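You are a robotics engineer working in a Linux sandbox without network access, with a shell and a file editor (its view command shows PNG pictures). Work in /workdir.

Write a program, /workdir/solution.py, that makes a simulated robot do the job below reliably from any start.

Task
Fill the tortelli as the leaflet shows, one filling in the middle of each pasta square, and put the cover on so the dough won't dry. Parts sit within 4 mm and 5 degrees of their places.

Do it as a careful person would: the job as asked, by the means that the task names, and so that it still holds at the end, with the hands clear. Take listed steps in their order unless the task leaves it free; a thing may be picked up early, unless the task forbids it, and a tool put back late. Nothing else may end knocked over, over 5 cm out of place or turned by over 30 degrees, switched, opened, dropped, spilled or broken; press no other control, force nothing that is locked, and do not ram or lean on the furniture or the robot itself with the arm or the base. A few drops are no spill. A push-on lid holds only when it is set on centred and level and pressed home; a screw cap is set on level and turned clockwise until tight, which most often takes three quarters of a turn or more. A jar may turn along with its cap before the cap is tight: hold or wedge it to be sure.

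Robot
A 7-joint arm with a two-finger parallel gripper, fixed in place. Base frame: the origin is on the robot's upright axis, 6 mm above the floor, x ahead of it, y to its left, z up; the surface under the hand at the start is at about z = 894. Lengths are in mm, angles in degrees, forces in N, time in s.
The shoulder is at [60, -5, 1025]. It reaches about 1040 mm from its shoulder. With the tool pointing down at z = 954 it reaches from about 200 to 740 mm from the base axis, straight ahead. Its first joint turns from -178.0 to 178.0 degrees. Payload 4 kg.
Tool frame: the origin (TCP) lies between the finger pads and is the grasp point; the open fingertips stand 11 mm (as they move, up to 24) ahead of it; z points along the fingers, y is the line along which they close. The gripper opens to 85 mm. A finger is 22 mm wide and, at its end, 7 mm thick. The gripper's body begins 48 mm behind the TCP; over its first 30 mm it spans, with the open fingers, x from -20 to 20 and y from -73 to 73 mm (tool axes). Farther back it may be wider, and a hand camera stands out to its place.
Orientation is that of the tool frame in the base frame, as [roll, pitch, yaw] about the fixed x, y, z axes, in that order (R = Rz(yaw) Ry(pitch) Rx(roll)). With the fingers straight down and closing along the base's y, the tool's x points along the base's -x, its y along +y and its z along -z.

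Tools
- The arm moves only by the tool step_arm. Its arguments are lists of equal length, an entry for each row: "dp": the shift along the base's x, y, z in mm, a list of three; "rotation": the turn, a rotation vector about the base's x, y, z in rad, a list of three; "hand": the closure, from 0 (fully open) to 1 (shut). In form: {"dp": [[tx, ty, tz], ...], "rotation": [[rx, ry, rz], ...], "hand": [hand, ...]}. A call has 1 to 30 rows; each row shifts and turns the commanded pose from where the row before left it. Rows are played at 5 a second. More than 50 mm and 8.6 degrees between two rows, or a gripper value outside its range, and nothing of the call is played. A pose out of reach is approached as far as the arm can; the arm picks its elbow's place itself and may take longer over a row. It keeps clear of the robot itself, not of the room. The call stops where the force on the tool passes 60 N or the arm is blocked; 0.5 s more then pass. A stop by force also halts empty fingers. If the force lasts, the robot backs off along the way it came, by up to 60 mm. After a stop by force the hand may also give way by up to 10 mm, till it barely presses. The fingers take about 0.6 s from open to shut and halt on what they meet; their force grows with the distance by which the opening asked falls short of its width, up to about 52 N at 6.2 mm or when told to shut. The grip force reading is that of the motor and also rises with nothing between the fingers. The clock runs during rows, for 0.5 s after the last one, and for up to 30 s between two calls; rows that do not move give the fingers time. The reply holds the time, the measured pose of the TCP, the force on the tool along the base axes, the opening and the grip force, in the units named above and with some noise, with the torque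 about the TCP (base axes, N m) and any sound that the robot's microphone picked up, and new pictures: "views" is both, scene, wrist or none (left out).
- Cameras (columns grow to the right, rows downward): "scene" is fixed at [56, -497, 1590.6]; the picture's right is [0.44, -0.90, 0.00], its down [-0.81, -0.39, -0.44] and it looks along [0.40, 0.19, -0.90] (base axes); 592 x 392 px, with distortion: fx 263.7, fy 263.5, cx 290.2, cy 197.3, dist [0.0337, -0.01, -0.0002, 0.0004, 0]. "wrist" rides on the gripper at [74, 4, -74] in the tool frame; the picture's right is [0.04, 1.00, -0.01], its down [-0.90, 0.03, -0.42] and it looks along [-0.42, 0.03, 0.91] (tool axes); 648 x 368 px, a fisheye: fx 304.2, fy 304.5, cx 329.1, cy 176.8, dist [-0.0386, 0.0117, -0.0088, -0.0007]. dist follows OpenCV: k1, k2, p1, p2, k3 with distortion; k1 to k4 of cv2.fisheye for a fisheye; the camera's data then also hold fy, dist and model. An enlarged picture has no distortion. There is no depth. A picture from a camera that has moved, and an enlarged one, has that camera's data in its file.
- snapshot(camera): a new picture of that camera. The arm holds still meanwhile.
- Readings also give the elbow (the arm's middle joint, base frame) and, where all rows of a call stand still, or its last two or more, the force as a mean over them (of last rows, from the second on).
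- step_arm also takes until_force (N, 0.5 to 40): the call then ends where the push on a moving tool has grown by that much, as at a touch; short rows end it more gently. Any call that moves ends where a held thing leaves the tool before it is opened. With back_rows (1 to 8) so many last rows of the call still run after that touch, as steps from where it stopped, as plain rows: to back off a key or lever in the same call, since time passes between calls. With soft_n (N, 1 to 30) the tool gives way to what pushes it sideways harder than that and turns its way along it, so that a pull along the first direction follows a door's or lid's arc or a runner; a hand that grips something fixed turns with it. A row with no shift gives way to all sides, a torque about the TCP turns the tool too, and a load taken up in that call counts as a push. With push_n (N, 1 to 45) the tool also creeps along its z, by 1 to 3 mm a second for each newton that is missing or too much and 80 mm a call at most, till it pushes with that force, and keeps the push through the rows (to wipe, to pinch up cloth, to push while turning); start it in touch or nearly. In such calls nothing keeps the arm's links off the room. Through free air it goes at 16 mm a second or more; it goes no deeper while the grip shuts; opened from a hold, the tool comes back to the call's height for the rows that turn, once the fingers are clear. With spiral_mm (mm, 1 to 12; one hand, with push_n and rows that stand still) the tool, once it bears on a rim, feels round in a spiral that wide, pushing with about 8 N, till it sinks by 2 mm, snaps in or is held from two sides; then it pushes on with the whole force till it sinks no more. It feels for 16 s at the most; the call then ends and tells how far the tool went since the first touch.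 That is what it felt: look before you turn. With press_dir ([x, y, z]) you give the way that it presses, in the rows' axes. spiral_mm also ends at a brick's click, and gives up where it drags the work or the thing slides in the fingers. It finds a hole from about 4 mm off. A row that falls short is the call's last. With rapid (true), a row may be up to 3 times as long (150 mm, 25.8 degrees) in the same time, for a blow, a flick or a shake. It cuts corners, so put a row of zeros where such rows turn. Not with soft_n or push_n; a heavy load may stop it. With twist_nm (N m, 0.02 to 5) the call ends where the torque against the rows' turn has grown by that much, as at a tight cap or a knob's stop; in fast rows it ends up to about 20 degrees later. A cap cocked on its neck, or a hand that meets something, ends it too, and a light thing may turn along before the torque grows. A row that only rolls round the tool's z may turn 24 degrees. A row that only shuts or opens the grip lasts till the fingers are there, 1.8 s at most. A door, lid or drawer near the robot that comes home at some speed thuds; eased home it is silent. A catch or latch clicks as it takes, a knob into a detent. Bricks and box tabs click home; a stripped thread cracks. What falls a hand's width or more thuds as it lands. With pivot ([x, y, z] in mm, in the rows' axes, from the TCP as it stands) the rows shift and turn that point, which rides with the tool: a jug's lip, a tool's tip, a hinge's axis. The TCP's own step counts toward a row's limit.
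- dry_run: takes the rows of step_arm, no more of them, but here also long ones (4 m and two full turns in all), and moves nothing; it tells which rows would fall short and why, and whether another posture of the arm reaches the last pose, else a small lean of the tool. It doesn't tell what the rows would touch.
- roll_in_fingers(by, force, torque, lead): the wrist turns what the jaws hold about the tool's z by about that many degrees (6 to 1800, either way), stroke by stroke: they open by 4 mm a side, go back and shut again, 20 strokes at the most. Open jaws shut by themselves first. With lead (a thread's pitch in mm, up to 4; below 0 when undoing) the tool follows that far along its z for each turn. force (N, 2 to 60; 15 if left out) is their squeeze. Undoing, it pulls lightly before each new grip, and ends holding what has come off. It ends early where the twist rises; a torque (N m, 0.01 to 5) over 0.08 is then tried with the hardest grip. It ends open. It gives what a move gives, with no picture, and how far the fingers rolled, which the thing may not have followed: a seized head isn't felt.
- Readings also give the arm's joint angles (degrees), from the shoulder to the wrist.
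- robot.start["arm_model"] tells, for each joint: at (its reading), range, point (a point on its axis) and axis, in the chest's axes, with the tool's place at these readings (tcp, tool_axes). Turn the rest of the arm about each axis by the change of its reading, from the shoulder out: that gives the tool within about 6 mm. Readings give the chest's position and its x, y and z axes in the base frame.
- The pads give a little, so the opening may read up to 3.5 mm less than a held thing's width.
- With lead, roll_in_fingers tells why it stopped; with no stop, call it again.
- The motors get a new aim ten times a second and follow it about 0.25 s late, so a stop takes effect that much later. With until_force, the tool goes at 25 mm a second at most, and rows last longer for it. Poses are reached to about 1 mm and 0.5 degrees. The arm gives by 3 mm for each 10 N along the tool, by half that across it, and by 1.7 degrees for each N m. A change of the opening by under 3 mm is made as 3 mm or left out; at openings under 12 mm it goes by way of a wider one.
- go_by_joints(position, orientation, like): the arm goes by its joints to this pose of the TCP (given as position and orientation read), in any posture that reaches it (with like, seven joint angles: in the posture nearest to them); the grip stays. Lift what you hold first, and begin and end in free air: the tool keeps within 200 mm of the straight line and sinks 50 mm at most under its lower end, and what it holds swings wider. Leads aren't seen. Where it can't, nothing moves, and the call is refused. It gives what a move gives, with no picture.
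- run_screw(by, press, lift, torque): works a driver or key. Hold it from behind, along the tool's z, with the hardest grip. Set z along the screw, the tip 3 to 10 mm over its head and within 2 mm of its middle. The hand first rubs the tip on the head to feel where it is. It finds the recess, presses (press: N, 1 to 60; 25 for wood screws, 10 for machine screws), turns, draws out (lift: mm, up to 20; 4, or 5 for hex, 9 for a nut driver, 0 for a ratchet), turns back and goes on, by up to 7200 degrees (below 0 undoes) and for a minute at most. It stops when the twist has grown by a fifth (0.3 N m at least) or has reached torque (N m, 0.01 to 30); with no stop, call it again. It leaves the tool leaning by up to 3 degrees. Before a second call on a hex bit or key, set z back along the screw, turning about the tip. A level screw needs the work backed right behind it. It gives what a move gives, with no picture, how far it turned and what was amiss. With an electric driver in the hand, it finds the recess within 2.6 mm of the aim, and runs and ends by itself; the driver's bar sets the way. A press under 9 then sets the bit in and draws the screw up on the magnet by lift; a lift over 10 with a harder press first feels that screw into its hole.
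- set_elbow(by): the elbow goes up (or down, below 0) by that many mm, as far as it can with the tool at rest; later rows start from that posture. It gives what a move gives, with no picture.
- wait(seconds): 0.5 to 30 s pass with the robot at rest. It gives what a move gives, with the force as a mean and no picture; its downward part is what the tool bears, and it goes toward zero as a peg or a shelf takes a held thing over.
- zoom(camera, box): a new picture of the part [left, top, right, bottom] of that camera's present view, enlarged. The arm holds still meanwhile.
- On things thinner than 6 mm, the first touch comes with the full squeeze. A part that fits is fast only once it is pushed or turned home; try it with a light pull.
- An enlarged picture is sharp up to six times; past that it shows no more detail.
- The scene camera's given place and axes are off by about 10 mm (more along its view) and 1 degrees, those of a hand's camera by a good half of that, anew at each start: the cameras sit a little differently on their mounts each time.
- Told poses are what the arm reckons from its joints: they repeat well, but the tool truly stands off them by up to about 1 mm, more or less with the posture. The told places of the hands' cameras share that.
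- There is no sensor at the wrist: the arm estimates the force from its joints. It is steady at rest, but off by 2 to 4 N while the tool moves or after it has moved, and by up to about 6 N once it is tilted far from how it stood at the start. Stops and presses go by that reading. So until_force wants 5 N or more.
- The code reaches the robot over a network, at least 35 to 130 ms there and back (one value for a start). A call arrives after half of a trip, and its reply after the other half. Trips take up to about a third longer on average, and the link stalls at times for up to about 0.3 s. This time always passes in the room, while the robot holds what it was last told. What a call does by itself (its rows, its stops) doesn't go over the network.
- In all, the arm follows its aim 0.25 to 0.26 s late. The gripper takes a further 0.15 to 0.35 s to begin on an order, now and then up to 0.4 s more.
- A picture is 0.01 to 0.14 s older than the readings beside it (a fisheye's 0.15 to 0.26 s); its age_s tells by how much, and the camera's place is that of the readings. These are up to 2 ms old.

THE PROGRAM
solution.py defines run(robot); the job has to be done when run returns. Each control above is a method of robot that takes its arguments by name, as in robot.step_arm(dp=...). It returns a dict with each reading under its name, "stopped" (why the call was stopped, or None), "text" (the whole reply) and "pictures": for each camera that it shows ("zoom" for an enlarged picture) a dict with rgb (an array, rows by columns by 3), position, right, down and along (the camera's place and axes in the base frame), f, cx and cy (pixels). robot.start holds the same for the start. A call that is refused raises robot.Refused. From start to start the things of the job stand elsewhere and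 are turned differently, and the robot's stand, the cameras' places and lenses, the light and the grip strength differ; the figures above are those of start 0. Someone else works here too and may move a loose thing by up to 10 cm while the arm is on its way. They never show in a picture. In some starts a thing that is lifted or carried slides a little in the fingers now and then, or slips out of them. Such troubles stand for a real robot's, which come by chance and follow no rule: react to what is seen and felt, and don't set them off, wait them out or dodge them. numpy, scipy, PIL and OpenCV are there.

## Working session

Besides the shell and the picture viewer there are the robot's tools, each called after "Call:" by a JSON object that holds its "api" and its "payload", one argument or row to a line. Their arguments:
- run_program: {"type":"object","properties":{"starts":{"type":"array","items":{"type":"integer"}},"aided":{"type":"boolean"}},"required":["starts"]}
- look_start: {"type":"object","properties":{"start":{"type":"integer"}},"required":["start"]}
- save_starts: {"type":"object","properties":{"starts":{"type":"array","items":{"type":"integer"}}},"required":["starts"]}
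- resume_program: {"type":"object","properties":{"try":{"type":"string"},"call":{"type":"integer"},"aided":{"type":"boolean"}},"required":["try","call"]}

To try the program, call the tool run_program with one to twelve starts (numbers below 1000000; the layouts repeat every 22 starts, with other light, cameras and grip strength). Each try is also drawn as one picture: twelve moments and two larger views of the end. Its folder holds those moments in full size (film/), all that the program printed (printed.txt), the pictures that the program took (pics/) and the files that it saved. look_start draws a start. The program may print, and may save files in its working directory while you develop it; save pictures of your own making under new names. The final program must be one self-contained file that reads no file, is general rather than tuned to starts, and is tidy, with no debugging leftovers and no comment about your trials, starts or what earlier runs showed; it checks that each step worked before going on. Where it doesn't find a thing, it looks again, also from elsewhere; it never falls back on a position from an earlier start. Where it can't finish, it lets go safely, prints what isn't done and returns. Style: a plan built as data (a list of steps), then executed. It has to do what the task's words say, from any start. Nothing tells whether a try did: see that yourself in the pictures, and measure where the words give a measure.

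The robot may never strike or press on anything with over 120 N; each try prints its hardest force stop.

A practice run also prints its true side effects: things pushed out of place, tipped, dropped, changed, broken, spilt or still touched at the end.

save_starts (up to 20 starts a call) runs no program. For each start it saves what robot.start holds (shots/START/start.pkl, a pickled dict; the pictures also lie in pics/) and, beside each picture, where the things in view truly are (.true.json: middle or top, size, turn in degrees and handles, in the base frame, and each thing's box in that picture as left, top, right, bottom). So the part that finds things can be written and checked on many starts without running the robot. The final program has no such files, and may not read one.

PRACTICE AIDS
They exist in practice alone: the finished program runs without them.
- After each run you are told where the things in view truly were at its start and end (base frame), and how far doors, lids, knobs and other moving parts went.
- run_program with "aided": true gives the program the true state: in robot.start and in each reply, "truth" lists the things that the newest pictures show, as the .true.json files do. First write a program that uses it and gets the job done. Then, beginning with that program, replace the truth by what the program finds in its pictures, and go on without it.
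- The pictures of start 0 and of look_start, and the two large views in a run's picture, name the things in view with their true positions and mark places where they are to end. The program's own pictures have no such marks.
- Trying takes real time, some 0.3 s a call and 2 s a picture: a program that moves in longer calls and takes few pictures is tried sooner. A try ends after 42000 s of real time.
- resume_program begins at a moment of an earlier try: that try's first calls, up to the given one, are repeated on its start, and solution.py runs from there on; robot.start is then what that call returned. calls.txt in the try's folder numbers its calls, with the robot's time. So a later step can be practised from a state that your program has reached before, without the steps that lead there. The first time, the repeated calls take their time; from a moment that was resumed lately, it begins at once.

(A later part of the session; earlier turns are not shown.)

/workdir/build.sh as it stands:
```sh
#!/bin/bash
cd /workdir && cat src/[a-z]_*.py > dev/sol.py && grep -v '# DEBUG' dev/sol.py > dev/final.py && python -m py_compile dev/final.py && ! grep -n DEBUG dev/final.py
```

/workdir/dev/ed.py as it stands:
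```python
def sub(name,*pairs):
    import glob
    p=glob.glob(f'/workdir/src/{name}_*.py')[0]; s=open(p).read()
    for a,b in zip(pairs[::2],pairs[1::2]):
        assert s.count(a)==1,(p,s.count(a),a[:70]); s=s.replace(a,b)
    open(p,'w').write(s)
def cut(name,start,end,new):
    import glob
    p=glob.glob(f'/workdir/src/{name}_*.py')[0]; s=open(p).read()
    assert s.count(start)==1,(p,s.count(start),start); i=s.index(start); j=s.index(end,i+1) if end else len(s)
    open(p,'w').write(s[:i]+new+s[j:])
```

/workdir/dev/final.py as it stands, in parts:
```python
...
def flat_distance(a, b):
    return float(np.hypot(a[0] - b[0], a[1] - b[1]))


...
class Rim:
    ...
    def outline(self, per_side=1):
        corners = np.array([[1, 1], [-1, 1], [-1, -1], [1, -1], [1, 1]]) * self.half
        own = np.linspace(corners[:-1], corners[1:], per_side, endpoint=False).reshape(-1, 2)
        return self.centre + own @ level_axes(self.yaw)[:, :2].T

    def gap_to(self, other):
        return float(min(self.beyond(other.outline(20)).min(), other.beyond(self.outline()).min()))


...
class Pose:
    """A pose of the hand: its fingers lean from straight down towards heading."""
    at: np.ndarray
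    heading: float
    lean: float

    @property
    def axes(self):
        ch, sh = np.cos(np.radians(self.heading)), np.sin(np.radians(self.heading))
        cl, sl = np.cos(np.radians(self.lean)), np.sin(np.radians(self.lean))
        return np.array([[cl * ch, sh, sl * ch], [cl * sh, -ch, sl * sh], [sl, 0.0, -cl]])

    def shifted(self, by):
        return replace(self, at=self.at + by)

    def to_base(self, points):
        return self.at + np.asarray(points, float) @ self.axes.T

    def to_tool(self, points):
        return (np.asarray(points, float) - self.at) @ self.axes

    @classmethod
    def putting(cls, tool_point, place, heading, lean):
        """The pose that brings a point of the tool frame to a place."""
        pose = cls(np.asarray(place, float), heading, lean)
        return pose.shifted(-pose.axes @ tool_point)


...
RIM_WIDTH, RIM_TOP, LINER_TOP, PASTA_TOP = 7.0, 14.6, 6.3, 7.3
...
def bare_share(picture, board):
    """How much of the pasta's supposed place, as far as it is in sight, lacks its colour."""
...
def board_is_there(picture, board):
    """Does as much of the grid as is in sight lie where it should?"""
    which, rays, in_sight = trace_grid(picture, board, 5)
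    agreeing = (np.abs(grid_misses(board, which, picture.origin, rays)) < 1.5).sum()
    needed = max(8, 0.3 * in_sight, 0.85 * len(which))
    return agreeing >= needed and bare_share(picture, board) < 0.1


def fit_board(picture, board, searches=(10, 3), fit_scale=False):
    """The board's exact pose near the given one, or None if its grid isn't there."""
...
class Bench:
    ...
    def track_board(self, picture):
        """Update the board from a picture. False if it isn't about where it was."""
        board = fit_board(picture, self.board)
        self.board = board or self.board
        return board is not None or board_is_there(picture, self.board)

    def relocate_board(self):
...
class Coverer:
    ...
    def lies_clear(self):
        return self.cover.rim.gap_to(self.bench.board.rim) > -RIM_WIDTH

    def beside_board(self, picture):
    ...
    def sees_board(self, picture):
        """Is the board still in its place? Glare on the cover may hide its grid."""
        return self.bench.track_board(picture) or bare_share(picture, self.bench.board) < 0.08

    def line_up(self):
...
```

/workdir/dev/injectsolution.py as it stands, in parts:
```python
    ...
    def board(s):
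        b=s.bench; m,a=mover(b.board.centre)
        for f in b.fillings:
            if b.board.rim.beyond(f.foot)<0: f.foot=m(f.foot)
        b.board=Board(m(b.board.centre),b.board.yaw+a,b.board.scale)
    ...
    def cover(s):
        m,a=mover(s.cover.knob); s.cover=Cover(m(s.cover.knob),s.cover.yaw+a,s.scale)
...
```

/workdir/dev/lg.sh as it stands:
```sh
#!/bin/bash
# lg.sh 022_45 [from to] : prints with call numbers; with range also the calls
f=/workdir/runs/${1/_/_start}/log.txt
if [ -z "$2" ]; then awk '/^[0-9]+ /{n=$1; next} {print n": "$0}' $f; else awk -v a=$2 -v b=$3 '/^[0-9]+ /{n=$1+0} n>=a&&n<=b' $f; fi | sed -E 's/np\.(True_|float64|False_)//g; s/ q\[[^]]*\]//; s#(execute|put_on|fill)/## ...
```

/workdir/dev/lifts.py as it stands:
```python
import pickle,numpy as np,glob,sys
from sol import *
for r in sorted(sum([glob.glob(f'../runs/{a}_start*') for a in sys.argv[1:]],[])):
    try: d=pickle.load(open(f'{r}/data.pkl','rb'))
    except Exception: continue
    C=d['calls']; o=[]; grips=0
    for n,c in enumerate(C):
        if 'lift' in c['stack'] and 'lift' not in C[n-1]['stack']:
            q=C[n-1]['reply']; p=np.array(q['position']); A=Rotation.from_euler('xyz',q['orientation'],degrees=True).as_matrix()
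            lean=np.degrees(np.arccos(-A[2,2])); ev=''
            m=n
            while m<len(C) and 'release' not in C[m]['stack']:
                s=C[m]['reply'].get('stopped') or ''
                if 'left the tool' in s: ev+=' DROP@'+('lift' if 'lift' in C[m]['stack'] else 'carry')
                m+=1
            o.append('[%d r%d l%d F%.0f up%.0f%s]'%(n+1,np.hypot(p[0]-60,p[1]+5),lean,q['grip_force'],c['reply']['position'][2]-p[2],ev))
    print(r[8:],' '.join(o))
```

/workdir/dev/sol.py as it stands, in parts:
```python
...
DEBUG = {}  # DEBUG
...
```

Call:
{"api": "run_program", "payload": {
  "starts": [149,150,151,152,153,154],
  "aided": true
}}

```text
start 149: the program ran to its end; ended at 396 s after 310 calls; force stops 0; side effects: none; picture: runs/032_start149/film.png
truly, at the start (base frame, mm): lined tortelli board middle [686.0, 106.0, 907.0], turned -125.0 degrees; frozen spinach filling middle [406.0, 461.0, 915.0], turned 105.0 degrees; frozen spinach filling middle [447.0, 282.0, 915.0], turned -65.0 degrees; frozen spinach filling middle [463.0, 325.0, 915.0], turned 116.0 degrees; frozen spinach filling middle [348.0, 302.0, 915.0], turned -8.0 degrees; frozen spinach filling middle [398.0, 386.0, 915.0], turned -169.0 degrees; frozen chickpea filling middle [347.0, 260.0, 915.0], turned 99.0 degrees; frozen chickpea filling middle [454.0, 385.0, 915.0], turned 76.0 degrees; frozen chickpea filling middle [394.0, 231.0, 915.0], turned 104.0 degrees; frozen chickpea filling middle [486.0, 428.0, 915.0], turned -168.0 degrees; frozen chickpea filling middle [402.0, 345.0, 915.0], turned -159.0 degrees; clear pasta cover middle [878.0, -57.0, 932.0], turned 72.0 degrees; black top knob middle [260.0, 392.0, 913.0],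 turned 8.0 degrees; thumb nut middle [209.0, 478.0, 908.0], turned -15.0 degrees; filling tray middle [419.0, 335.0, 907.0], turned -19.0 degrees; wooden cross handle middle [257.0, 549.0, 908.0], turned -26.0 degrees
truly, at the end (base frame, mm): lined tortelli board middle [686.0, 106.0, 907.0], turned -125.0 degrees; frozen spinach filling middle [587.0, 20.0, 918.0], turned 107.0 degrees; frozen spinach filling middle [623.0, 71.0, 918.0], turned -73.0 degrees; frozen spinach filling middle [695.0, 175.0, 918.0], turned 120.0 degrees; frozen spinach filling middle [659.0, 124.0, 918.0], turned -39.0 degrees; frozen spinach filling middle [730.0, 227.0, 918.0], turned 161.0 degrees; frozen chickpea filling middle [640.0, -17.0, 918.0], turned 37.0 degrees; frozen chickpea filling middle [746.0, 140.0, 918.0], turned 44.0 degrees; frozen chickpea filling middle [674.0, 35.0, 918.0], turned 57.0 degrees; frozen chickpea filling middle [783.0, 192.0, 918.0], turned 137.0 degrees; frozen chickpea filling middle [710.0, 88.0, 918.0], turned 158.0 degrees; clear pasta cover middle [686.0, 106.0, 937.0], turned 55.0 degrees; filling tray middle [419.0, 335.0, 907.0], turned -19.0 degrees

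start 150: the program ran to its end; ended at 900 s after 642 calls; force stops 0; side effects: none; picture: runs/032_start150/film.png
truly, at the start (base frame, mm): lined tortelli board middle [670.0, -315.0, 899.0], turned -103.0 degrees; frozen spinach filling middle [485.0, -22.0, 907.0], turned -45.0 degrees; frozen spinach filling middle [652.0, -30.0, 907.0], turned 3.0 degrees; frozen spinach filling middle [603.0, -24.0, 907.0], turned 10.0 degrees; frozen spinach filling middle [602.0, 54.0, 907.0], turned -152.0 degrees; frozen spinach filling middle [544.0, 3.0, 907.0], turned -12.0 degrees; frozen chickpea filling middle [696.0, -45.0, 907.0], turned 159.0 degrees; frozen chickpea filling middle [555.0, 59.0, 907.0], turned 173.0 degrees; frozen chickpea filling middle [495.0, 66.0, 907.0], turned -105.0 degrees; frozen chickpea filling middle [661.0, 51.0, 907.0], turned -28.0 degrees; frozen chickpea filling middle [697.0, 1.0, 907.0], turned 119.0 degrees; clear pasta cover middle [738.0, -677.0, 925.0], turned -11.0 degrees; black top knob middle [526.0, 197.0, 906.0], turned -98.0 degrees; thumb nut middle [553.0, 298.0, 900.0], turned -41.0 degrees; thumb nut middle [618.0, 305.0, 900.0], turned -51.0 degrees; wooden cross handle middle [666.0, 255.0, 900.0], turned -106.0 degrees
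truly, at the end (base frame, mm): lined tortelli board middle [663.0, -319.0, 899.0], turned -103.0 degrees; frozen spinach filling middle [660.0, -182.0, 910.0], turned -62.0 degrees; frozen spinach filling middle [601.0, -439.0, 910.0], turned -33.0 degrees; frozen spinach filling middle [615.0, -374.0, 910.0], turned -20.0 degrees; frozen spinach filling middle [645.0, -246.0, 910.0], turned -92.0 degrees; frozen spinach filling middle [631.0, -310.0, 910.0], turned -41.0 degrees; frozen chickpea filling middle [681.0, -391.0, 910.0], turned 133.0 degrees; frozen chickpea filling middle [725.0, -197.0, 910.0], turned 105.0 degrees; frozen chickpea filling middle [710.0, -263.0, 910.0], turned -121.0 degrees; frozen chickpea filling middle [696.0, -327.0, 910.0], turned -131.0 degrees; frozen chickpea filling middle [665.0, -455.0, 910.0], turned 82.0 degrees; clear pasta cover middle [662.0, -319.0, 931.0], turned 77.0 degrees; filling tray middle [603.0, 4.0, 898.0], turned -101.0 degrees; tortelli leaflet middle [902.0, -318.0, 1016.0], turned -92.0 degrees

start 151: the program ran to its end; ended at 434 s after 316 calls; force stops 0; side effects: none; picture: runs/032_start151/film.png
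truly, at the start (base frame, mm): lined tortelli board middle [518.0, -358.0, 913.0], turned 143.0 degrees; frozen spinach filling middle [647.0, 45.0, 922.0], turned 82.0 degrees; frozen spinach filling middle [598.0, 1.0, 922.0], turned 66.0 degrees; frozen spinach filling middle [689.0, 65.0, 922.0], turned -111.0 degrees; frozen spinach filling middle [580.0, 70.0, 922.0], turned 165.0 degrees; frozen spinach filling middle [739.0, 12.0, 922.0], turned 179.0 degrees; frozen chickpea filling middle [534.0, 66.0, 922.0], turned 147.0 degrees; frozen chickpea filling middle [643.0, 4.0, 922.0], turned -168.0 degrees; frozen chickpea filling middle [525.0, -17.0, 922.0], turned 84.0 degrees; frozen chickpea filling middle [694.0, 15.0, 922.0], turned 121.0 degrees; frozen chickpea filling middle [749.0, 69.0, 922.0], turned -65.0 degrees; clear pasta cover middle [578.0, -670.0, 939.0], turned 11.0 degrees; black top knob middle [526.0, 140.0, 921.0], turned -54.0 degrees; filling tray middle [643.0, 21.0, 913.0], turned -88.0 degrees
truly, at the end (base frame, mm): lined tortelli board middle [518.0, -358.0, 913.0], turned 143.0 degrees; frozen spinach filling middle [538.0, -332.0, 924.0], turned 42.0 degrees; frozen spinach filling middle [485.0, -294.0, 924.0], turned 32.0 degrees; frozen spinach filling middle [590.0, -371.0, 924.0], turned -146.0 degrees; frozen spinach filling middle [434.0, -253.0, 924.0], turned -152.0 degrees; frozen spinach filling middle [641.0, -410.0, 924.0], turned 144.0 degrees; frozen chickpea filling middle [499.0, -385.0, 924.0], turned 156.0 degrees; frozen chickpea filling middle [550.0, -422.0, 924.0], turned 110.0 degrees; frozen chickpea filling middle [446.0, -343.0, 924.0], turned 46.0 degrees; frozen chickpea filling middle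 [601.0, -463.0, 924.0], turned 79.0 degrees; frozen chickpea filling middle [395.0, -306.0, 924.0], turned -123.0 degrees; clear pasta cover middle [519.0, -359.0, 945.0], turned -37.0 degrees; tortelli leaflet middle [829.0, -316.0, 1036.0], turned -91.0 degrees

start 152: the program ran to its end; ended at 876 s after 621 calls; force stops 0; side effects: none; picture: runs/032_start152/film.png
truly, at the start (base frame, mm): lined tortelli board middle [647.0, -236.0, 902.0], turned -79.0 degrees; frozen spinach filling middle [613.0, 157.0, 911.0], turned -47.0 degrees; frozen spinach filling middle [590.0, 81.0, 911.0], turned -92.0 degrees; frozen spinach filling middle [480.0, 157.0, 911.0], turned -61.0 degrees; frozen spinach filling middle [632.0, 89.0, 911.0], turned 66.0 degrees; frozen spinach filling middle [672.0, 112.0, 911.0], turned -92.0 degrees; frozen chickpea filling middle [535.0, 78.0, 911.0], turned 148.0 degrees; frozen chickpea filling middle [515.0, 134.0, 911.0], turned 180.0 degrees; frozen chickpea filling middle [567.0, 157.0, 911.0], turned 69.0 degrees; frozen chickpea filling middle [483.0, 67.0, 911.0], turned -18.0 degrees; frozen chickpea filling middle [664.0, 169.0, 911.0], turned 50.0 degrees; clear pasta cover middle [793.0, -544.0, 929.0], turned -3.0 degrees; filling tray middle [578.0, 120.0, 901.0], turned -86.0 degrees
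truly, at the end (base frame, mm): lined tortelli board middle [647.0, -236.0, 902.0], turned -79.0 degrees; frozen spinach filling middle [614.0, -242.0, 914.0], turned -141.0 degrees; frozen spinach filling middle [627.0, -308.0, 914.0], turned -130.0 degrees; frozen spinach filling middle [601.0, -176.0, 914.0], turned -134.0 degrees; frozen spinach filling middle [588.0, -110.0, 914.0], turned 46.0 degrees; frozen spinach filling middle [639.0, -373.0, 914.0], turned -136.0 degrees; frozen chickpea filling middle [679.0, -229.0, 914.0], turned 117.0 degrees; frozen chickpea filling middle [666.0, -163.0, 914.0], turned 152.0 degrees; frozen chickpea filling middle [692.0, -295.0, 914.0], turned 26.0 degrees; frozen chickpea filling middle [652.0, -98.0, 914.0], turned -90.0 degrees; frozen chickpea filling middle [706.0, -361.0, 914.0], turned 16.0 degrees; clear pasta cover middle [646.0, -235.0, 935.0], turned 101.0 degrees; tortelli leaflet middle [896.0, -178.0, 1033.0], turned -83.0 degrees; filling tray middle [578.0, 120.0, 901.0], turned -86.0 degrees

start 153: the program ran to its end; ended at 424 s after 322 calls; force stops 0; side effects: none; picture: runs/032_start153/film.png
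truly, at the start (base frame, mm): lined tortelli board middle [573.0, -423.0, 916.0], turned -90.0 degrees; frozen chickpea filling middle [574.0, -63.0, 925.0], turned 83.0 degrees; frozen chickpea filling middle [606.0, -170.0, 925.0], turned -35.0 degrees; frozen chickpea filling middle [674.0, -111.0, 925.0], turned 4.0 degrees; frozen chickpea filling middle [619.0, -77.0, 925.0], turned 55.0 degrees; frozen chickpea filling middle [672.0, -165.0, 925.0], turned 37.0 degrees; frozen spinach filling middle [511.0, -115.0, 925.0], turned -122.0 degrees; frozen spinach filling middle [472.0, -78.0, 925.0], turned -30.0 degrees; frozen spinach filling middle [519.0, -43.0, 925.0], turned -169.0 degrees; frozen spinach filling middle [569.0, -123.0, 925.0], turned 73.0 degrees; frozen spinach filling middle [453.0, -128.0, 925.0], turned 71.0 degrees; clear pasta cover middle [580.0, -788.0, 943.0], turned 15.0 degrees; filling tray middle [566.0, -108.0, 915.0], turned -99.0 degrees; black top knob middle [446.0, 51.0, 923.0], turned -62.0 degrees
truly, at the end (base frame, mm): lined tortelli board middle [573.0, -423.0, 916.0], turned -89.0 degrees; frozen chickpea filling middle [537.0, -285.0, 928.0], turned 125.0 degrees; frozen chickpea filling middle [537.0, -354.0, 928.0], turned -142.0 degrees; frozen chickpea filling middle [539.0, -561.0, 928.0], turned -35.0 degrees; frozen chickpea filling middle [537.0, -424.0, 928.0], turned 21.0 degrees; frozen chickpea filling middle [538.0, -493.0, 928.0], turned 6.0 degrees; frozen spinach filling middle [608.0, -492.0, 928.0], turned -149.0 degrees; frozen spinach filling middle [607.0, -423.0, 928.0], turned -56.0 degrees; frozen spinach filling middle [605.0, -285.0, 928.0], turned -97.0 degrees; frozen spinach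 filling middle [607.0, -562.0, 928.0], turned 40.0 degrees; frozen spinach filling middle [606.0, -352.0, 928.0], turned 56.0 degrees; clear pasta cover middle [572.0, -424.0, 950.0], turned 91.0 degrees; filling tray middle [566.0, -108.0, 915.0], turned -99.0 degrees; tortelli leaflet middle [804.0, -440.0, 1039.0], turned -93.0 degrees

start 154: the program ran to its end; ended at 467 s after 353 calls; force stops 0; side effects: none; picture: runs/032_start154/film.png
truly, at the start (base frame, mm): lined tortelli board middle [478.0, -361.0, 901.0], turned -125.0 degrees; frozen chickpea filling middle [750.0, -200.0, 910.0], turned 166.0 degrees; frozen chickpea filling middle [757.0, -92.0, 910.0], turned -119.0 degrees; frozen chickpea filling middle [631.0, -90.0, 910.0], turned -33.0 degrees; frozen chickpea filling middle [583.0, -43.0, 910.0], turned -136.0 degrees; frozen chickpea filling middle [791.0, -126.0, 910.0], turned -14.0 degrees; frozen spinach filling middle [645.0, -27.0, 910.0], turned 171.0 degrees; frozen spinach filling middle [668.0, -116.0, 910.0], turned 93.0 degrees; frozen spinach filling middle [698.0, -61.0, 910.0], turned -46.0 degrees; frozen spinach filling middle [610.0, 9.0, 910.0], turned 173.0 degrees; frozen spinach filling middle [694.0, -167.0, 910.0], turned -48.0 degrees; clear pasta cover middle [257.0, -647.0, 928.0], turned -31.0 degrees
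truly, at the end (base frame, mm): lined tortelli board middle [478.0, -361.0, 901.0], turned -125.0 degrees; frozen chickpea filling middle [489.0, -285.0, 913.0], turned 163.0 degrees; frozen chickpea filling middle [411.0, -397.0, 913.0], turned 155.0 degrees; frozen chickpea filling middle [528.0, -229.0, 913.0], turned -49.0 degrees; frozen chickpea filling middle [449.0, -340.0, 913.0], turned -173.0 degrees; frozen chickpea filling middle [370.0, -452.0, 913.0], turned -55.0 degrees; frozen spinach filling middle [504.0, -380.0, 913.0], turned 163.0 degrees; frozen spinach filling middle [466.0, -436.0, 913.0], turned 58.0 degrees; frozen spinach filling middle [426.0, -491.0, 913.0], turned -95.0 degrees; frozen spinach filling middle [544.0, -325.0, 913.0], turned 168.0 degrees; frozen spinach filling middle [584.0, -268.0, 913.0], turned -120.0 degrees; clear pasta cover middle [477.0, -361.0, 935.0], turned 55.0 degrees; tortelli leaflet middle [657.0, -528.0, 1019.0], turned -138.0 degrees
```

```bash
cd /workdir && cp dev/final.py solution.py; python dev/ev.py 032 | cut -c1-250; (cd dev; python lifts.py 032); for r in 150 152; do echo == $r; W=110 dev/lg.sh 032_$r | grep -vE "GRIP [0-9]|CAL|SIGHT|HOVER|PLACED|GRASP" | awk '/COVER/{if(++c%2)next}1' | head -48; done
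```

```text
149(L17) n310 GRASP:13 PLACED:11 KNOB:3 SEAT:1 LOOKAGAIN:1 GRIP:26 left:0 | fill 2.4 tilt 0 cover [0 0] 0d z6 t0 | Done:
150(L18) n642 GRASP:13 PLACED:10 KNOB:17 SEAT:2 LOOKAGAIN:1 GRIP:34 left:0 | fill 2.2 tilt 0 cover [ 0 -1] 0d z6 t0 MOVED board 8 0 MOVED nut 65 10 | Not done: the board uncovered for filling (it didn't work out).
151(L19) n316 GRASP:14 PLACED:11 KNOB:3 SEAT:1 GRIP:30 left:0 | fill 2.0 tilt 0 cover [-1  0] 0d z6 t0 | Done:
152(L20) n621 GRASP:12 PLACED:10 KNOB:17 SEAT:1 LOOKAGAIN:1 GRIP:27 left:0 | fill 2.3 tilt 0 cover [-1 -1] 0d z6 t0 | Not done: the board uncovered for filling (it didn't work out).
153(L21) n322 GRASP:11 PLACED:10 KNOB:4 SEAT:1 LOOKAGAIN:1 GRIP:32 left:0 | fill 3.3 tilt 0 cover [ 1 -1] 0d z6 t0 | Done:
154(L0) n353 GRASP:14 PLACED:10 KNOB:3 SEAT:1 LOOKAGAIN:1 GRIP:35 left:0 | fill 2.2 tilt 0 cover [ 1 -1] 0d z6 t0 | Done:
032_start149 [261 r815 l27 F87 up55] [294 r816 l27 F87 up56]
032_start150 [287 r829 l31 F42 up55] [311 r695 l36 F42 up55] [338 r830 l32 F42 up55] [361 r829 l32 F42 up54] [385 r829 l32 F41 up54] [408 r828 l32 F42 up55] [432 r829 l31 F42 up55] [455 r830 l32 F42 up55] [478 r830 l32 F42 up55] [501 r830 l31 F41 up54] [524 r829 l31 F42 up55] [547 r831 l32 F41 up54] [570 r830 l32 F42 up54] [593 r831 l32 F42 up54] [624 r830 l32 F42 up54]
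032_start151 [263 r836 l35 F41 up55] [298 r836 l35 F41 up55]
032_start152 [267 r828 l31 F65 up54] [298 r826 l32 F64 up55] [321 r826 l32 F64 up55] [344 r826 l31 F65 up56] [367 r827 l32 F65 up55] [390 r825 l31 F65 up54] [413 r826 l31 F65 up54] [436 r826 l32 F63 up56] [459 r828 l32 F64 up55] [482 r828 l32 F64 up56] [505 r829 l32 F64 up54] [528 r829 l32 F64 up54] [551 r829 l31 F64 up56] [574 r829 l32 F65 up55] [603 r831 l35 F64 up54]
032_start153 [273 r829 l32 F35 up54] [306 r830 l31 F35 up55]
032_start154 [294 r666 l28 F47 up55] [336 r666 l28 F47 up56]
== 150
94: AT Filler carry board INJECT [-58. -42.   0.] 5
96: LOOKAGAIN
158: AT Filler choose tray INJECT [-51. -42.   0.] 7
230: MISFILLED []
243: COVER [ 736.7 -677.   957.7] 169.0 [ 0.3 -0.1] 16.9
243: AT Coverer pick cover INJECT [-96. -24.   0.] 11
243: KNOB 10 44 -11
258: COVER [ 736.5 -677.2  957.7] 168.9 [ 0.3 -0.4] 16.3
258: KNOB 0 56 0
266: DOWN [ 0.5 -0.5 -0.2] -0.0
281: COVER [ 639.7 -606.7  957.7] 168.7 [0. 0.] 27.4
281: KNOB -15 32 88
290: AT Coverer line_up board INJECT [-20. -68.   0.] -6
291: HAND [-0.2 -0.2  0.7] 0.04 [ 0.3 -0.1] 10.8 (59, 59, 60, , (0.03)) fix [-14.3 -65.1 -55.5] 0.56
293: HAND [-0.1 -0.  -0.7] 0.04 [-0.2 -0.2] 12.6 (89, 76, 92, , (0.04)) fix [ -0.3  -0.3 -54.8] -0.21
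295: DOWN [0.1 0.3 7.9] -0.29
296: DOWN [-0.   0.3  7.9] -0.34
297: SPIRAL [-7.9 -7.8  0. ] 4.4
298: DOWN [-1.7  0.8  4.3] 0.06
299: DOWN [-0.2 -0.1  5.8] 0.15
305: SEAT [0.  0.8 5.9]
305: KNOB 45 36 -89
315: DOWN [ 0.5 -0.4  3.3] -0.01
316: DOWN [-0.4 -1.3  0.7] 0.16
332: COVER [ 639.4 -607.1  957.7] 168.5 [ 0.  -0.2] 20.2
332: KNOB 0 32 0
340: DOWN [-0.2  0.7 -0.3] 0.0
355: COVER [ 639.5 -606.4  957.7] 168.6 [0.  0.1] 20.6
355: KNOB 0 32 0
363: DOWN [ 0.   0.4 -0.1] -0.01
379: COVER [ 639.7 -606.1  957.7] 168.6 [0. 0.] 20.2
379: KNOB 0 32 0
387: DOWN [ 0.5  0.1 -0.2] 0.0
402: COVER [ 639.7 -606.   957.7] 168.7 [ 0.  -0.2] 19.9
402: KNOB 0 32 0
410: DOWN [ 0.3 -0.9  0. ] 0.0
426: COVER [ 640.4 -605.5  957.7] 168.7 [-0.1  0.1] 20.7
426: KNOB 0 32 0
434: DOWN [ 0.4 -0.1  0. ] 0.0
449: COVER [ 640.6 -606.1  957.7] 168.8 [0. 0.] 20.5
449: KNOB 0 32 0
457: DOWN [ 0.2 -0.2  0. ] -0.07
472: COVER [ 640.5 -606.2  957.7] 168.5 [-0.3 -0.7] 16.1
472: KNOB 0 32 0
480: DOWN [-0.6  0.2  0. ] -0.09
495: COVER [ 639.7 -607.2  957.7] 168.4 [ 0.  -0.1] 19.7
495: KNOB 0 32 0
503: DOWN [ 0.7  0.  -0.2] 0.04
== 152
86: AT Filler carry board INJECT [-38. -56.   0.] 11
89: LOOKAGAIN
135: AT Filler choose tray INJECT [-98. -20.   0.] 9
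210: MISFILLED []
223: COVER [ 791.9 -543.4  961.8] 176.9 [0. 0.] 31.4
223: AT Coverer pick cover INJECT [-26.  51.   0.] 9
223: KNOB 0 36 -9
238: COVER [ 792.  -543.3  961.8] 176.9 [ 0.  -0.1] 30.2
238: KNOB 0 44 0
246: DOWN [-0.8 -0.7 -0.1] 0.0
261: COVER [ 691.  -548.6  961.8] 176.9 [ 0.  -0.2] 31.8
261: KNOB -20 32 104
270: AT Coverer line_up board INJECT [-40. -67.   0.] 11
271: HAND [0.2 0.1 0.1] NO BOARD (150, 150, 150, , (0.0))
277: DOWN [-1.1  0.2 -0.2] -0.05
292: COVER [ 689.7 -549.1  961.8] 176.8 [ 0.  -0.2] 25.7
292: KNOB 0 32 0
300: DOWN [ 0.2  0.2 -0.2] 0.15
315: COVER [ 687.6 -549.9  961.8] 176.9 [ 0.  -0.2] 25.5
315: KNOB 0 32 0
323: DOWN [0.1 0.4 0. ] -0.0
338: COVER [ 687.3 -550.4  961.8] 176.8 [ 0.  -0.1] 26.5
338: KNOB 0 32 0
346: DOWN [ 0.5 -0.1  0. ] 0.0
361: COVER [ 688.6 -550.2  961.8] 177.0 [ 0.  -0.1] 25.8
361: KNOB 0 32 0
369: DOWN [-0.8 -0.2  0.1] -0.05
384: COVER [ 687.9 -550.2  961.8] 176.9 [ 0.  -0.2] 25.7
384: KNOB 0 32 0
392: DOWN [-0.2 -0.2 -0.1] 0.0
407: COVER [ 688.4 -549.8  961.8] 177.0 [ 0.  -0.2] 25.9
407: KNOB 0 32 0
415: DOWN [0.2 0.3 0. ] -0.1
430: COVER [ 687.5 -549.6  961.8] 176.8 [-0.1 -0.2] 24.2
430: KNOB 0 32 0
438: DOWN [ 0.6 -0.8  0.1] -0.0
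453: COVER [ 689.1 -550.4  961.8] 176.9 [ 0.  -0.3] 25.4
453: KNOB 0 32 0
461: DOWN [ 0.6 -1.2  0.2] -0.0
476: COVER [ 688.9 -552.2  961.8] 176.9 [ 0.  -0.2] 25.1
476: KNOB 0 32 0
484: DOWN [0.  0.2 0.2] 0.0
499: COVER [ 689.  -552.3  961.8] 177.0 [-0.1 -0.2] 23.7
499: KNOB 0 32 0
507: DOWN [ 0.  -0.3  0.2] 0.1
522: COVER [ 689.2 -552.7  961.8] 177.1 [ 0.  -0.2] 26.9
522: KNOB 0 32 0
530: DOWN [ 0.4 -0.1  0. ] -0.04
```

```bash
cd /workdir && grep -n -A14 -E "^def (bare_share|board_is_there)" src/c_board.py; cd dev; cat > /tmp/x.py <<'E'
from ed import *
sub('c','''    @property
    def rim(self):''','''    def is_near(self, other):
        return np.abs(self.rim.outline() - other.rim.outline()).max() < 5

    @property
    def rim(self):''')
sub('h','''        board = fit_board(picture, self.board)
        self.board = board or self.board
        return board is not None or board_is_there(picture, self.board)
''','''        before, board = self.board, fit_board(picture, self.board)
        self.board = board or before
        if board and np.abs(board.rim.outline() - before.rim.outline()).max() > 3: print('SHIFT', (board.centre - before.centre).round(1), round(board.yaw - before.yaw, 1))  # DEBUG
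        return board.is_near(before) if board else board_is_there(picture, before)
''')
sub('j','''        return self.bench.track_board(picture) or bare_share(picture, self.bench.board) < 0.08
''','''        before = self.bench.board
        return (self.bench.track_board(picture)
                or self.bench.board is before and bare_share(picture, before) < 0.08)
''','''        return self.cover.rim.gap_to(self.bench.board.rim) > -RIM_WIDTH
''','''        is_parked = self.parking and flat_distance(self.cover.knob, self.parking.knob) < 8
        return is_parked or self.cover.rim.gap_to(self.bench.board.rim) > -RIM_WIDTH
''')
E
PYTHONPATH=.:$PYTHONPATH python /tmp/x.py; cd ..; ./build.sh; awk 'length>100' dev/final.py; W=130 dev/lg.sh 032_153 | grep -E "PLACED|MISF|CAL" | tr '\n' ' '; cp dev/injectsolution.py solution.py
```

```text
117:def bare_share(picture, board):
118-    """How much of the pasta's supposed place, as far as it is in sight, lacks its colour."""
119-    points = plane_grid(np.zeros(3), unit(0), unit(90), 2.4 * SQUARE, 0.9 * SQUARE, 5)
120-    values, seen = picture.sample(board.to_base(points), picture.tints)
121-    off_middles = np.hypot(wrap(points[..., 0], SQUARE), np.abs(points[..., 1]) - SQUARE / 2)
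122-    seen &= off_middles > 27
123-    return ((values[..., 2] < 0.15) & (values[..., 1] > -0.07) & seen).sum() / max(seen.sum(), 1)
124-
125-
126:def board_is_there(picture, board):
127-    """Does as much of the grid as is in sight lie where it should?"""
128-    which, rays, in_sight = trace_grid(picture, board, 5)
129-    agreeing = (np.abs(grid_misses(board, which, picture.origin, rays)) < 1.5).sum()
130-    needed = max(8, 0.3 * in_sight, 0.85 * len(which))
131-    return agreeing >= needed and bare_share(picture, board) < 0.1
132-
133-
134-def fit_board(picture, board, searches=(10, 3), fit_scale=False):
135-    """The board's exact pose near the given one, or None if its grid isn't there."""
136-    def varied(x):
137-        return Board(board.centre + [x[0], x[1], 0], board.yaw + x[2],
138-                     board.scale * (1 + fit_scale * x[3] / 100))
139-
140-    for search in searches:
16: CAL [ 0.1  1.4 -3.1] [ 0.45 -0.54 -0.17] Board(centre=array([ 572.94741812, -423.4619188 ,  915.50924683]), yaw=(-89.695214487 42: PLACED [-0.3 -0.6  0. ] 62: PLACED [ 0.7 -0.8  0. ] 81: PLACED [0.7 0.5 0. ] 94: PLACED [0.  1.3 0. ] 113: PLACED [ 0.1 -0.8  0. ] 138: PLACED [-0.2 -0.1  0. ] 157: PLACED [-0.5 -1.   0. ] 170: PLACED [-1.1 -0.5  0. ] 195: PLACED [-0.3  0.5  0. ] 212: PLACED [0.3 0.3 0. ] 216: MISFILLED [] 300: MISFILLED [] 
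```

Call:
{"api": "run_program", "payload": {
  "starts": [150,152,155,156],
  "aided": true
}}

```text
start 150: the program ran to its end; ended at 446 s after 331 calls; force stops 0; side effects: none; picture: runs/033_start150/film.png
truly, at the start (base frame, mm): lined tortelli board middle [670.0, -315.0, 899.0], turned -103.0 degrees; frozen spinach filling middle [485.0, -22.0, 907.0], turned -45.0 degrees; frozen spinach filling middle [652.0, -30.0, 907.0], turned 3.0 degrees; frozen spinach filling middle [603.0, -24.0, 907.0], turned 10.0 degrees; frozen spinach filling middle [602.0, 54.0, 907.0], turned -152.0 degrees; frozen spinach filling middle [544.0, 3.0, 907.0], turned -12.0 degrees; frozen chickpea filling middle [696.0, -45.0, 907.0], turned 159.0 degrees; frozen chickpea filling middle [555.0, 59.0, 907.0], turned 173.0 degrees; frozen chickpea filling middle [495.0, 66.0, 907.0], turned -105.0 degrees; frozen chickpea filling middle [661.0, 51.0, 907.0], turned -28.0 degrees; frozen chickpea filling middle [697.0, 1.0, 907.0], turned 119.0 degrees; clear pasta cover middle [738.0, -677.0, 925.0], turned -11.0 degrees; black top knob middle [526.0, 197.0, 906.0], turned -98.0 degrees; thumb nut middle [553.0, 298.0, 900.0], turned -41.0 degrees; thumb nut middle [618.0, 305.0, 900.0], turned -51.0 degrees; wooden cross handle middle [666.0, 255.0, 900.0], turned -106.0 degrees
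truly, at the end (base frame, mm): lined tortelli board middle [670.0, -315.0, 899.0], turned -103.0 degrees; frozen spinach filling middle [667.0, -179.0, 910.0], turned -89.0 degrees; frozen spinach filling middle [608.0, -438.0, 910.0], turned -32.0 degrees; frozen spinach filling middle [622.0, -373.0, 910.0], turned -20.0 degrees; frozen spinach filling middle [651.0, -243.0, 910.0], turned -91.0 degrees; frozen spinach filling middle [637.0, -308.0, 910.0], turned -41.0 degrees; frozen chickpea filling middle [687.0, -386.0, 910.0], turned 132.0 degrees; frozen chickpea filling middle [730.0, -194.0, 910.0], turned 105.0 degrees; frozen chickpea filling middle [717.0, -258.0, 910.0], turned -121.0 degrees; frozen chickpea filling middle [703.0, -324.0, 910.0], turned -134.0 degrees; frozen chickpea filling middle [672.0, -452.0, 910.0], turned 82.0 degrees; clear pasta cover middle [670.0, -316.0, 931.0], turned 77.0 degrees; filling tray middle [603.0, 4.0, 898.0], turned -101.0 degrees; tortelli leaflet middle [902.0, -318.0, 1016.0], turned -92.0 degrees

start 152: the program ran to its end; ended at 446 s after 322 calls; force stops 0; side effects: none; picture: runs/033_start152/film.png
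truly, at the start (base frame, mm): lined tortelli board middle [647.0, -236.0, 902.0], turned -79.0 degrees; frozen spinach filling middle [613.0, 157.0, 911.0], turned -47.0 degrees; frozen spinach filling middle [590.0, 81.0, 911.0], turned -92.0 degrees; frozen spinach filling middle [480.0, 157.0, 911.0], turned -61.0 degrees; frozen spinach filling middle [632.0, 89.0, 911.0], turned 66.0 degrees; frozen spinach filling middle [672.0, 112.0, 911.0], turned -92.0 degrees; frozen chickpea filling middle [535.0, 78.0, 911.0], turned 148.0 degrees; frozen chickpea filling middle [515.0, 134.0, 911.0], turned 180.0 degrees; frozen chickpea filling middle [567.0, 157.0, 911.0], turned 69.0 degrees; frozen chickpea filling middle [483.0, 67.0, 911.0], turned -18.0 degrees; frozen chickpea filling middle [664.0, 169.0, 911.0], turned 50.0 degrees; clear pasta cover middle [793.0, -544.0, 929.0], turned -3.0 degrees; filling tray middle [578.0, 120.0, 901.0], turned -86.0 degrees
truly, at the end (base frame, mm): lined tortelli board middle [647.0, -236.0, 902.0], turned -79.0 degrees; frozen spinach filling middle [614.0, -242.0, 914.0], turned -141.0 degrees; frozen spinach filling middle [627.0, -308.0, 914.0], turned -131.0 degrees; frozen spinach filling middle [601.0, -177.0, 914.0], turned -134.0 degrees; frozen spinach filling middle [587.0, -111.0, 914.0], turned 46.0 degrees; frozen spinach filling middle [640.0, -373.0, 914.0], turned -136.0 degrees; frozen chickpea filling middle [679.0, -228.0, 914.0], turned 117.0 degrees; frozen chickpea filling middle [666.0, -164.0, 914.0], turned 158.0 degrees; frozen chickpea filling middle [692.0, -294.0, 914.0], turned 27.0 degrees; frozen chickpea filling middle [652.0, -98.0, 914.0], turned -96.0 degrees; frozen chickpea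 filling middle [706.0, -361.0, 914.0], turned 15.0 degrees; clear pasta cover middle [647.0, -235.0, 935.0], turned 101.0 degrees; tortelli leaflet middle [896.0, -178.0, 1033.0], turned -83.0 degrees; filling tray middle [578.0, 120.0, 901.0], turned -86.0 degrees

start 155: the program ran to its end; ended at 408 s after 319 calls; force stops 0; side effects: none; picture: runs/033_start155/film.png
truly, at the start (base frame, mm): lined tortelli board middle [582.0, -128.0, 906.0], turned 2.0 degrees; frozen chickpea filling middle [574.0, 233.0, 914.0], turned -134.0 degrees; frozen chickpea filling middle [548.0, 185.0, 914.0], turned 118.0 degrees; frozen chickpea filling middle [584.0, 157.0, 914.0], turned 110.0 degrees; frozen chickpea filling middle [639.0, 236.0, 914.0], turned 37.0 degrees; frozen chickpea filling middle [520.0, 151.0, 914.0], turned -57.0 degrees; frozen spinach filling middle [468.0, 149.0, 914.0], turned 72.0 degrees; frozen spinach filling middle [709.0, 220.0, 914.0], turned -49.0 degrees; frozen spinach filling middle [717.0, 152.0, 914.0], turned 83.0 degrees; frozen spinach filling middle [635.0, 168.0, 914.0], turned 77.0 degrees; frozen spinach filling middle [477.0, 221.0, 914.0], turned -142.0 degrees; clear pasta cover middle [696.0, -452.0, 932.0], turned 5.0 degrees; filling tray middle [589.0, 181.0, 905.0], turned -84.0 degrees; black top knob middle [535.0, 350.0, 913.0], turned -79.0 degrees
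truly, at the end (base frame, mm): lined tortelli board middle [582.0, -128.0, 906.0], turned 2.0 degrees; frozen chickpea filling middle [452.0, -165.0, 917.0], turned 109.0 degrees; frozen chickpea filling middle [583.0, -160.0, 917.0], turned 81.0 degrees; frozen chickpea filling middle [714.0, -155.0, 917.0], turned 91.0 degrees; frozen chickpea filling middle [649.0, -158.0, 917.0], turned 94.0 degrees; frozen chickpea filling middle [517.0, -163.0, 917.0], turned -94.0 degrees; frozen spinach filling middle [514.0, -99.0, 917.0], turned 40.0 degrees; frozen spinach filling middle [712.0, -90.0, 917.0], turned -76.0 degrees; frozen spinach filling middle [582.0, -95.0, 917.0], turned 34.0 degrees; frozen spinach filling middle [646.0, -92.0, 917.0], turned 52.0 degrees; frozen spinach filling middle [450.0, -101.0, 917.0], turned 110.0 degrees; clear pasta cover middle [582.0, -128.0, 938.0], turned 2.0 degrees; tortelli leaflet middle [930.0, -117.0, 1024.0], turned -83.0 degrees; filling tray middle [589.0, 181.0, 905.0], turned -84.0 degrees

start 156: the program ran to its end; ended at 476 s after 358 calls; force stops 0; side effects: none; picture: runs/033_start156/film.png
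truly, at the start (base frame, mm): lined tortelli board middle [555.0, -464.0, 913.0], turned -102.0 degrees; frozen spinach filling middle [455.0, -214.0, 921.0], turned -20.0 degrees; frozen spinach filling middle [512.0, -193.0, 921.0], turned -95.0 degrees; frozen spinach filling middle [566.0, -72.0, 921.0], turned -158.0 degrees; frozen spinach filling middle [608.0, -119.0, 921.0], turned -55.0 degrees; frozen spinach filling middle [654.0, -100.0, 921.0], turned 170.0 degrees; frozen chickpea filling middle [436.0, -144.0, 921.0], turned -117.0 degrees; frozen chickpea filling middle [495.0, -134.0, 921.0], turned -66.0 degrees; frozen chickpea filling middle [536.0, -99.0, 921.0], turned -165.0 degrees; frozen chickpea filling middle [536.0, -151.0, 921.0], turned 33.0 degrees; frozen chickpea filling middle [602.0, -52.0, 921.0], turned -16.0 degrees; clear pasta cover middle [621.0, -803.0, 937.0], turned 174.0 degrees; thumb nut middle [439.0, 129.0, 914.0], turned -59.0 degrees; black top knob middle [523.0, 9.0, 919.0], turned -129.0 degrees; thumb nut middle [458.0, 230.0, 914.0], turned -109.0 degrees; wooden cross handle middle [571.0, 101.0, 914.0], turned -73.0 degrees
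truly, at the end (base frame, mm): lined tortelli board middle [555.0, -464.0, 913.0], turned -102.0 degrees; frozen spinach filling middle [549.0, -338.0, 923.0], turned -61.0 degrees; frozen spinach filling middle [538.0, -397.0, 923.0], turned -113.0 degrees; frozen spinach filling middle [525.0, -458.0, 923.0], turned 165.0 degrees; frozen spinach filling middle [501.0, -578.0, 923.0], turned -97.0 degrees; frozen spinach filling middle [513.0, -518.0, 923.0], turned 126.0 degrees; frozen chickpea filling middle [608.0, -350.0, 923.0], turned -129.0 degrees; frozen chickpea filling middle [597.0, -411.0, 923.0], turned -86.0 degrees; frozen chickpea filling middle [585.0, -472.0, 923.0], turned 151.0 degrees; frozen chickpea filling middle [572.0, -529.0, 923.0], turned -1.0 degrees; frozen chickpea filling middle [561.0, -591.0, 923.0], turned -62.0 degrees; clear pasta cover middle [554.0, -464.0, 942.0], turned -101.0 degrees; filling tray middle [541.0, -131.0, 912.0], turned -60.0 degrees; tortelli leaflet middle [832.0, -433.0, 1042.0], turned -88.0 degrees
```

```bash
cd /workdir && cp dev/final.py solution.py; python dev/ev.py 033 | cut -c1-200; grep -H SHIFT runs/033*/log.txt | cut -c6-80; python -m pyflakes solution.py 2>&1 | head; grep -n -iE "debug|print\(|open\(" solution.py
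cat > dev/fin.py <<'E'
"""Judge pasted 'truly at the end' data is not needed if the run folder has it."""
E
ls runs/024_start106 runs/024_start106/film | tr '\n' ' '; ls runs/024_start106/pics | tail -3; cat runs/024_start106/printed.txt | tail -3
```

```text
150(L18) n331 GRASP:12 PLACED:10 KNOB:4 SEAT:1 LOOKAGAIN:1 GRIP:32 left:0 | fill 2.1 tilt 0 cover [1 0] 0d z6 t0 MOVED nut 65 10 | Done:
152(L20) n322 GRASP:12 PLACED:10 KNOB:4 SEAT:1 LOOKAGAIN:1 GRIP:26 left:0 | fill 2.3 tilt 0 cover [-1  0] 0d z6 t0 | Done:
155(L1) n319 GRASP:12 PLACED:10 KNOB:3 SEAT:1 LOOKAGAIN:1 GRIP:36 left:0 | fill 2.0 tilt 0 cover [0 0] 0d z6 t0 | Done:
156(L2) n358 GRASP:12 PLACED:10 KNOB:4 SEAT:1 TROUBLE:1 LOOKAGAIN:1 GRIP:36 left:0 | fill 2.4 tilt 0 cover [ 0 -1] 1d z6 t0 | Done:
033_start150/log.txt:HAND [-0.  -0.6 -0.4] SHIFT [5.4 0.7 0. ] 5.6
python3.13: No module named pyflakes
1992:        print(f"Not done: the fillings and the cover ({trouble}).")
1998:            print(f"Not done: {step.goal} ({step.trouble}).")
2000:        print("Done: the tortelli are filled and covered.")
runs/024_start106: calls.txt film film.png pics printed.txt solution.py  runs/024_start106/film: 00_0s.png 01_20s.png 02_38s.png 03_63s.png 04_88s.png 05_108s.png 06_141s.png 07_169s.png 08_216s.png 09_268s.png 10_317s.png 11_376s.png 303_zoom.png
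305_zoom.json
305_zoom.png
Done: the tortelli are filled and covered.
```

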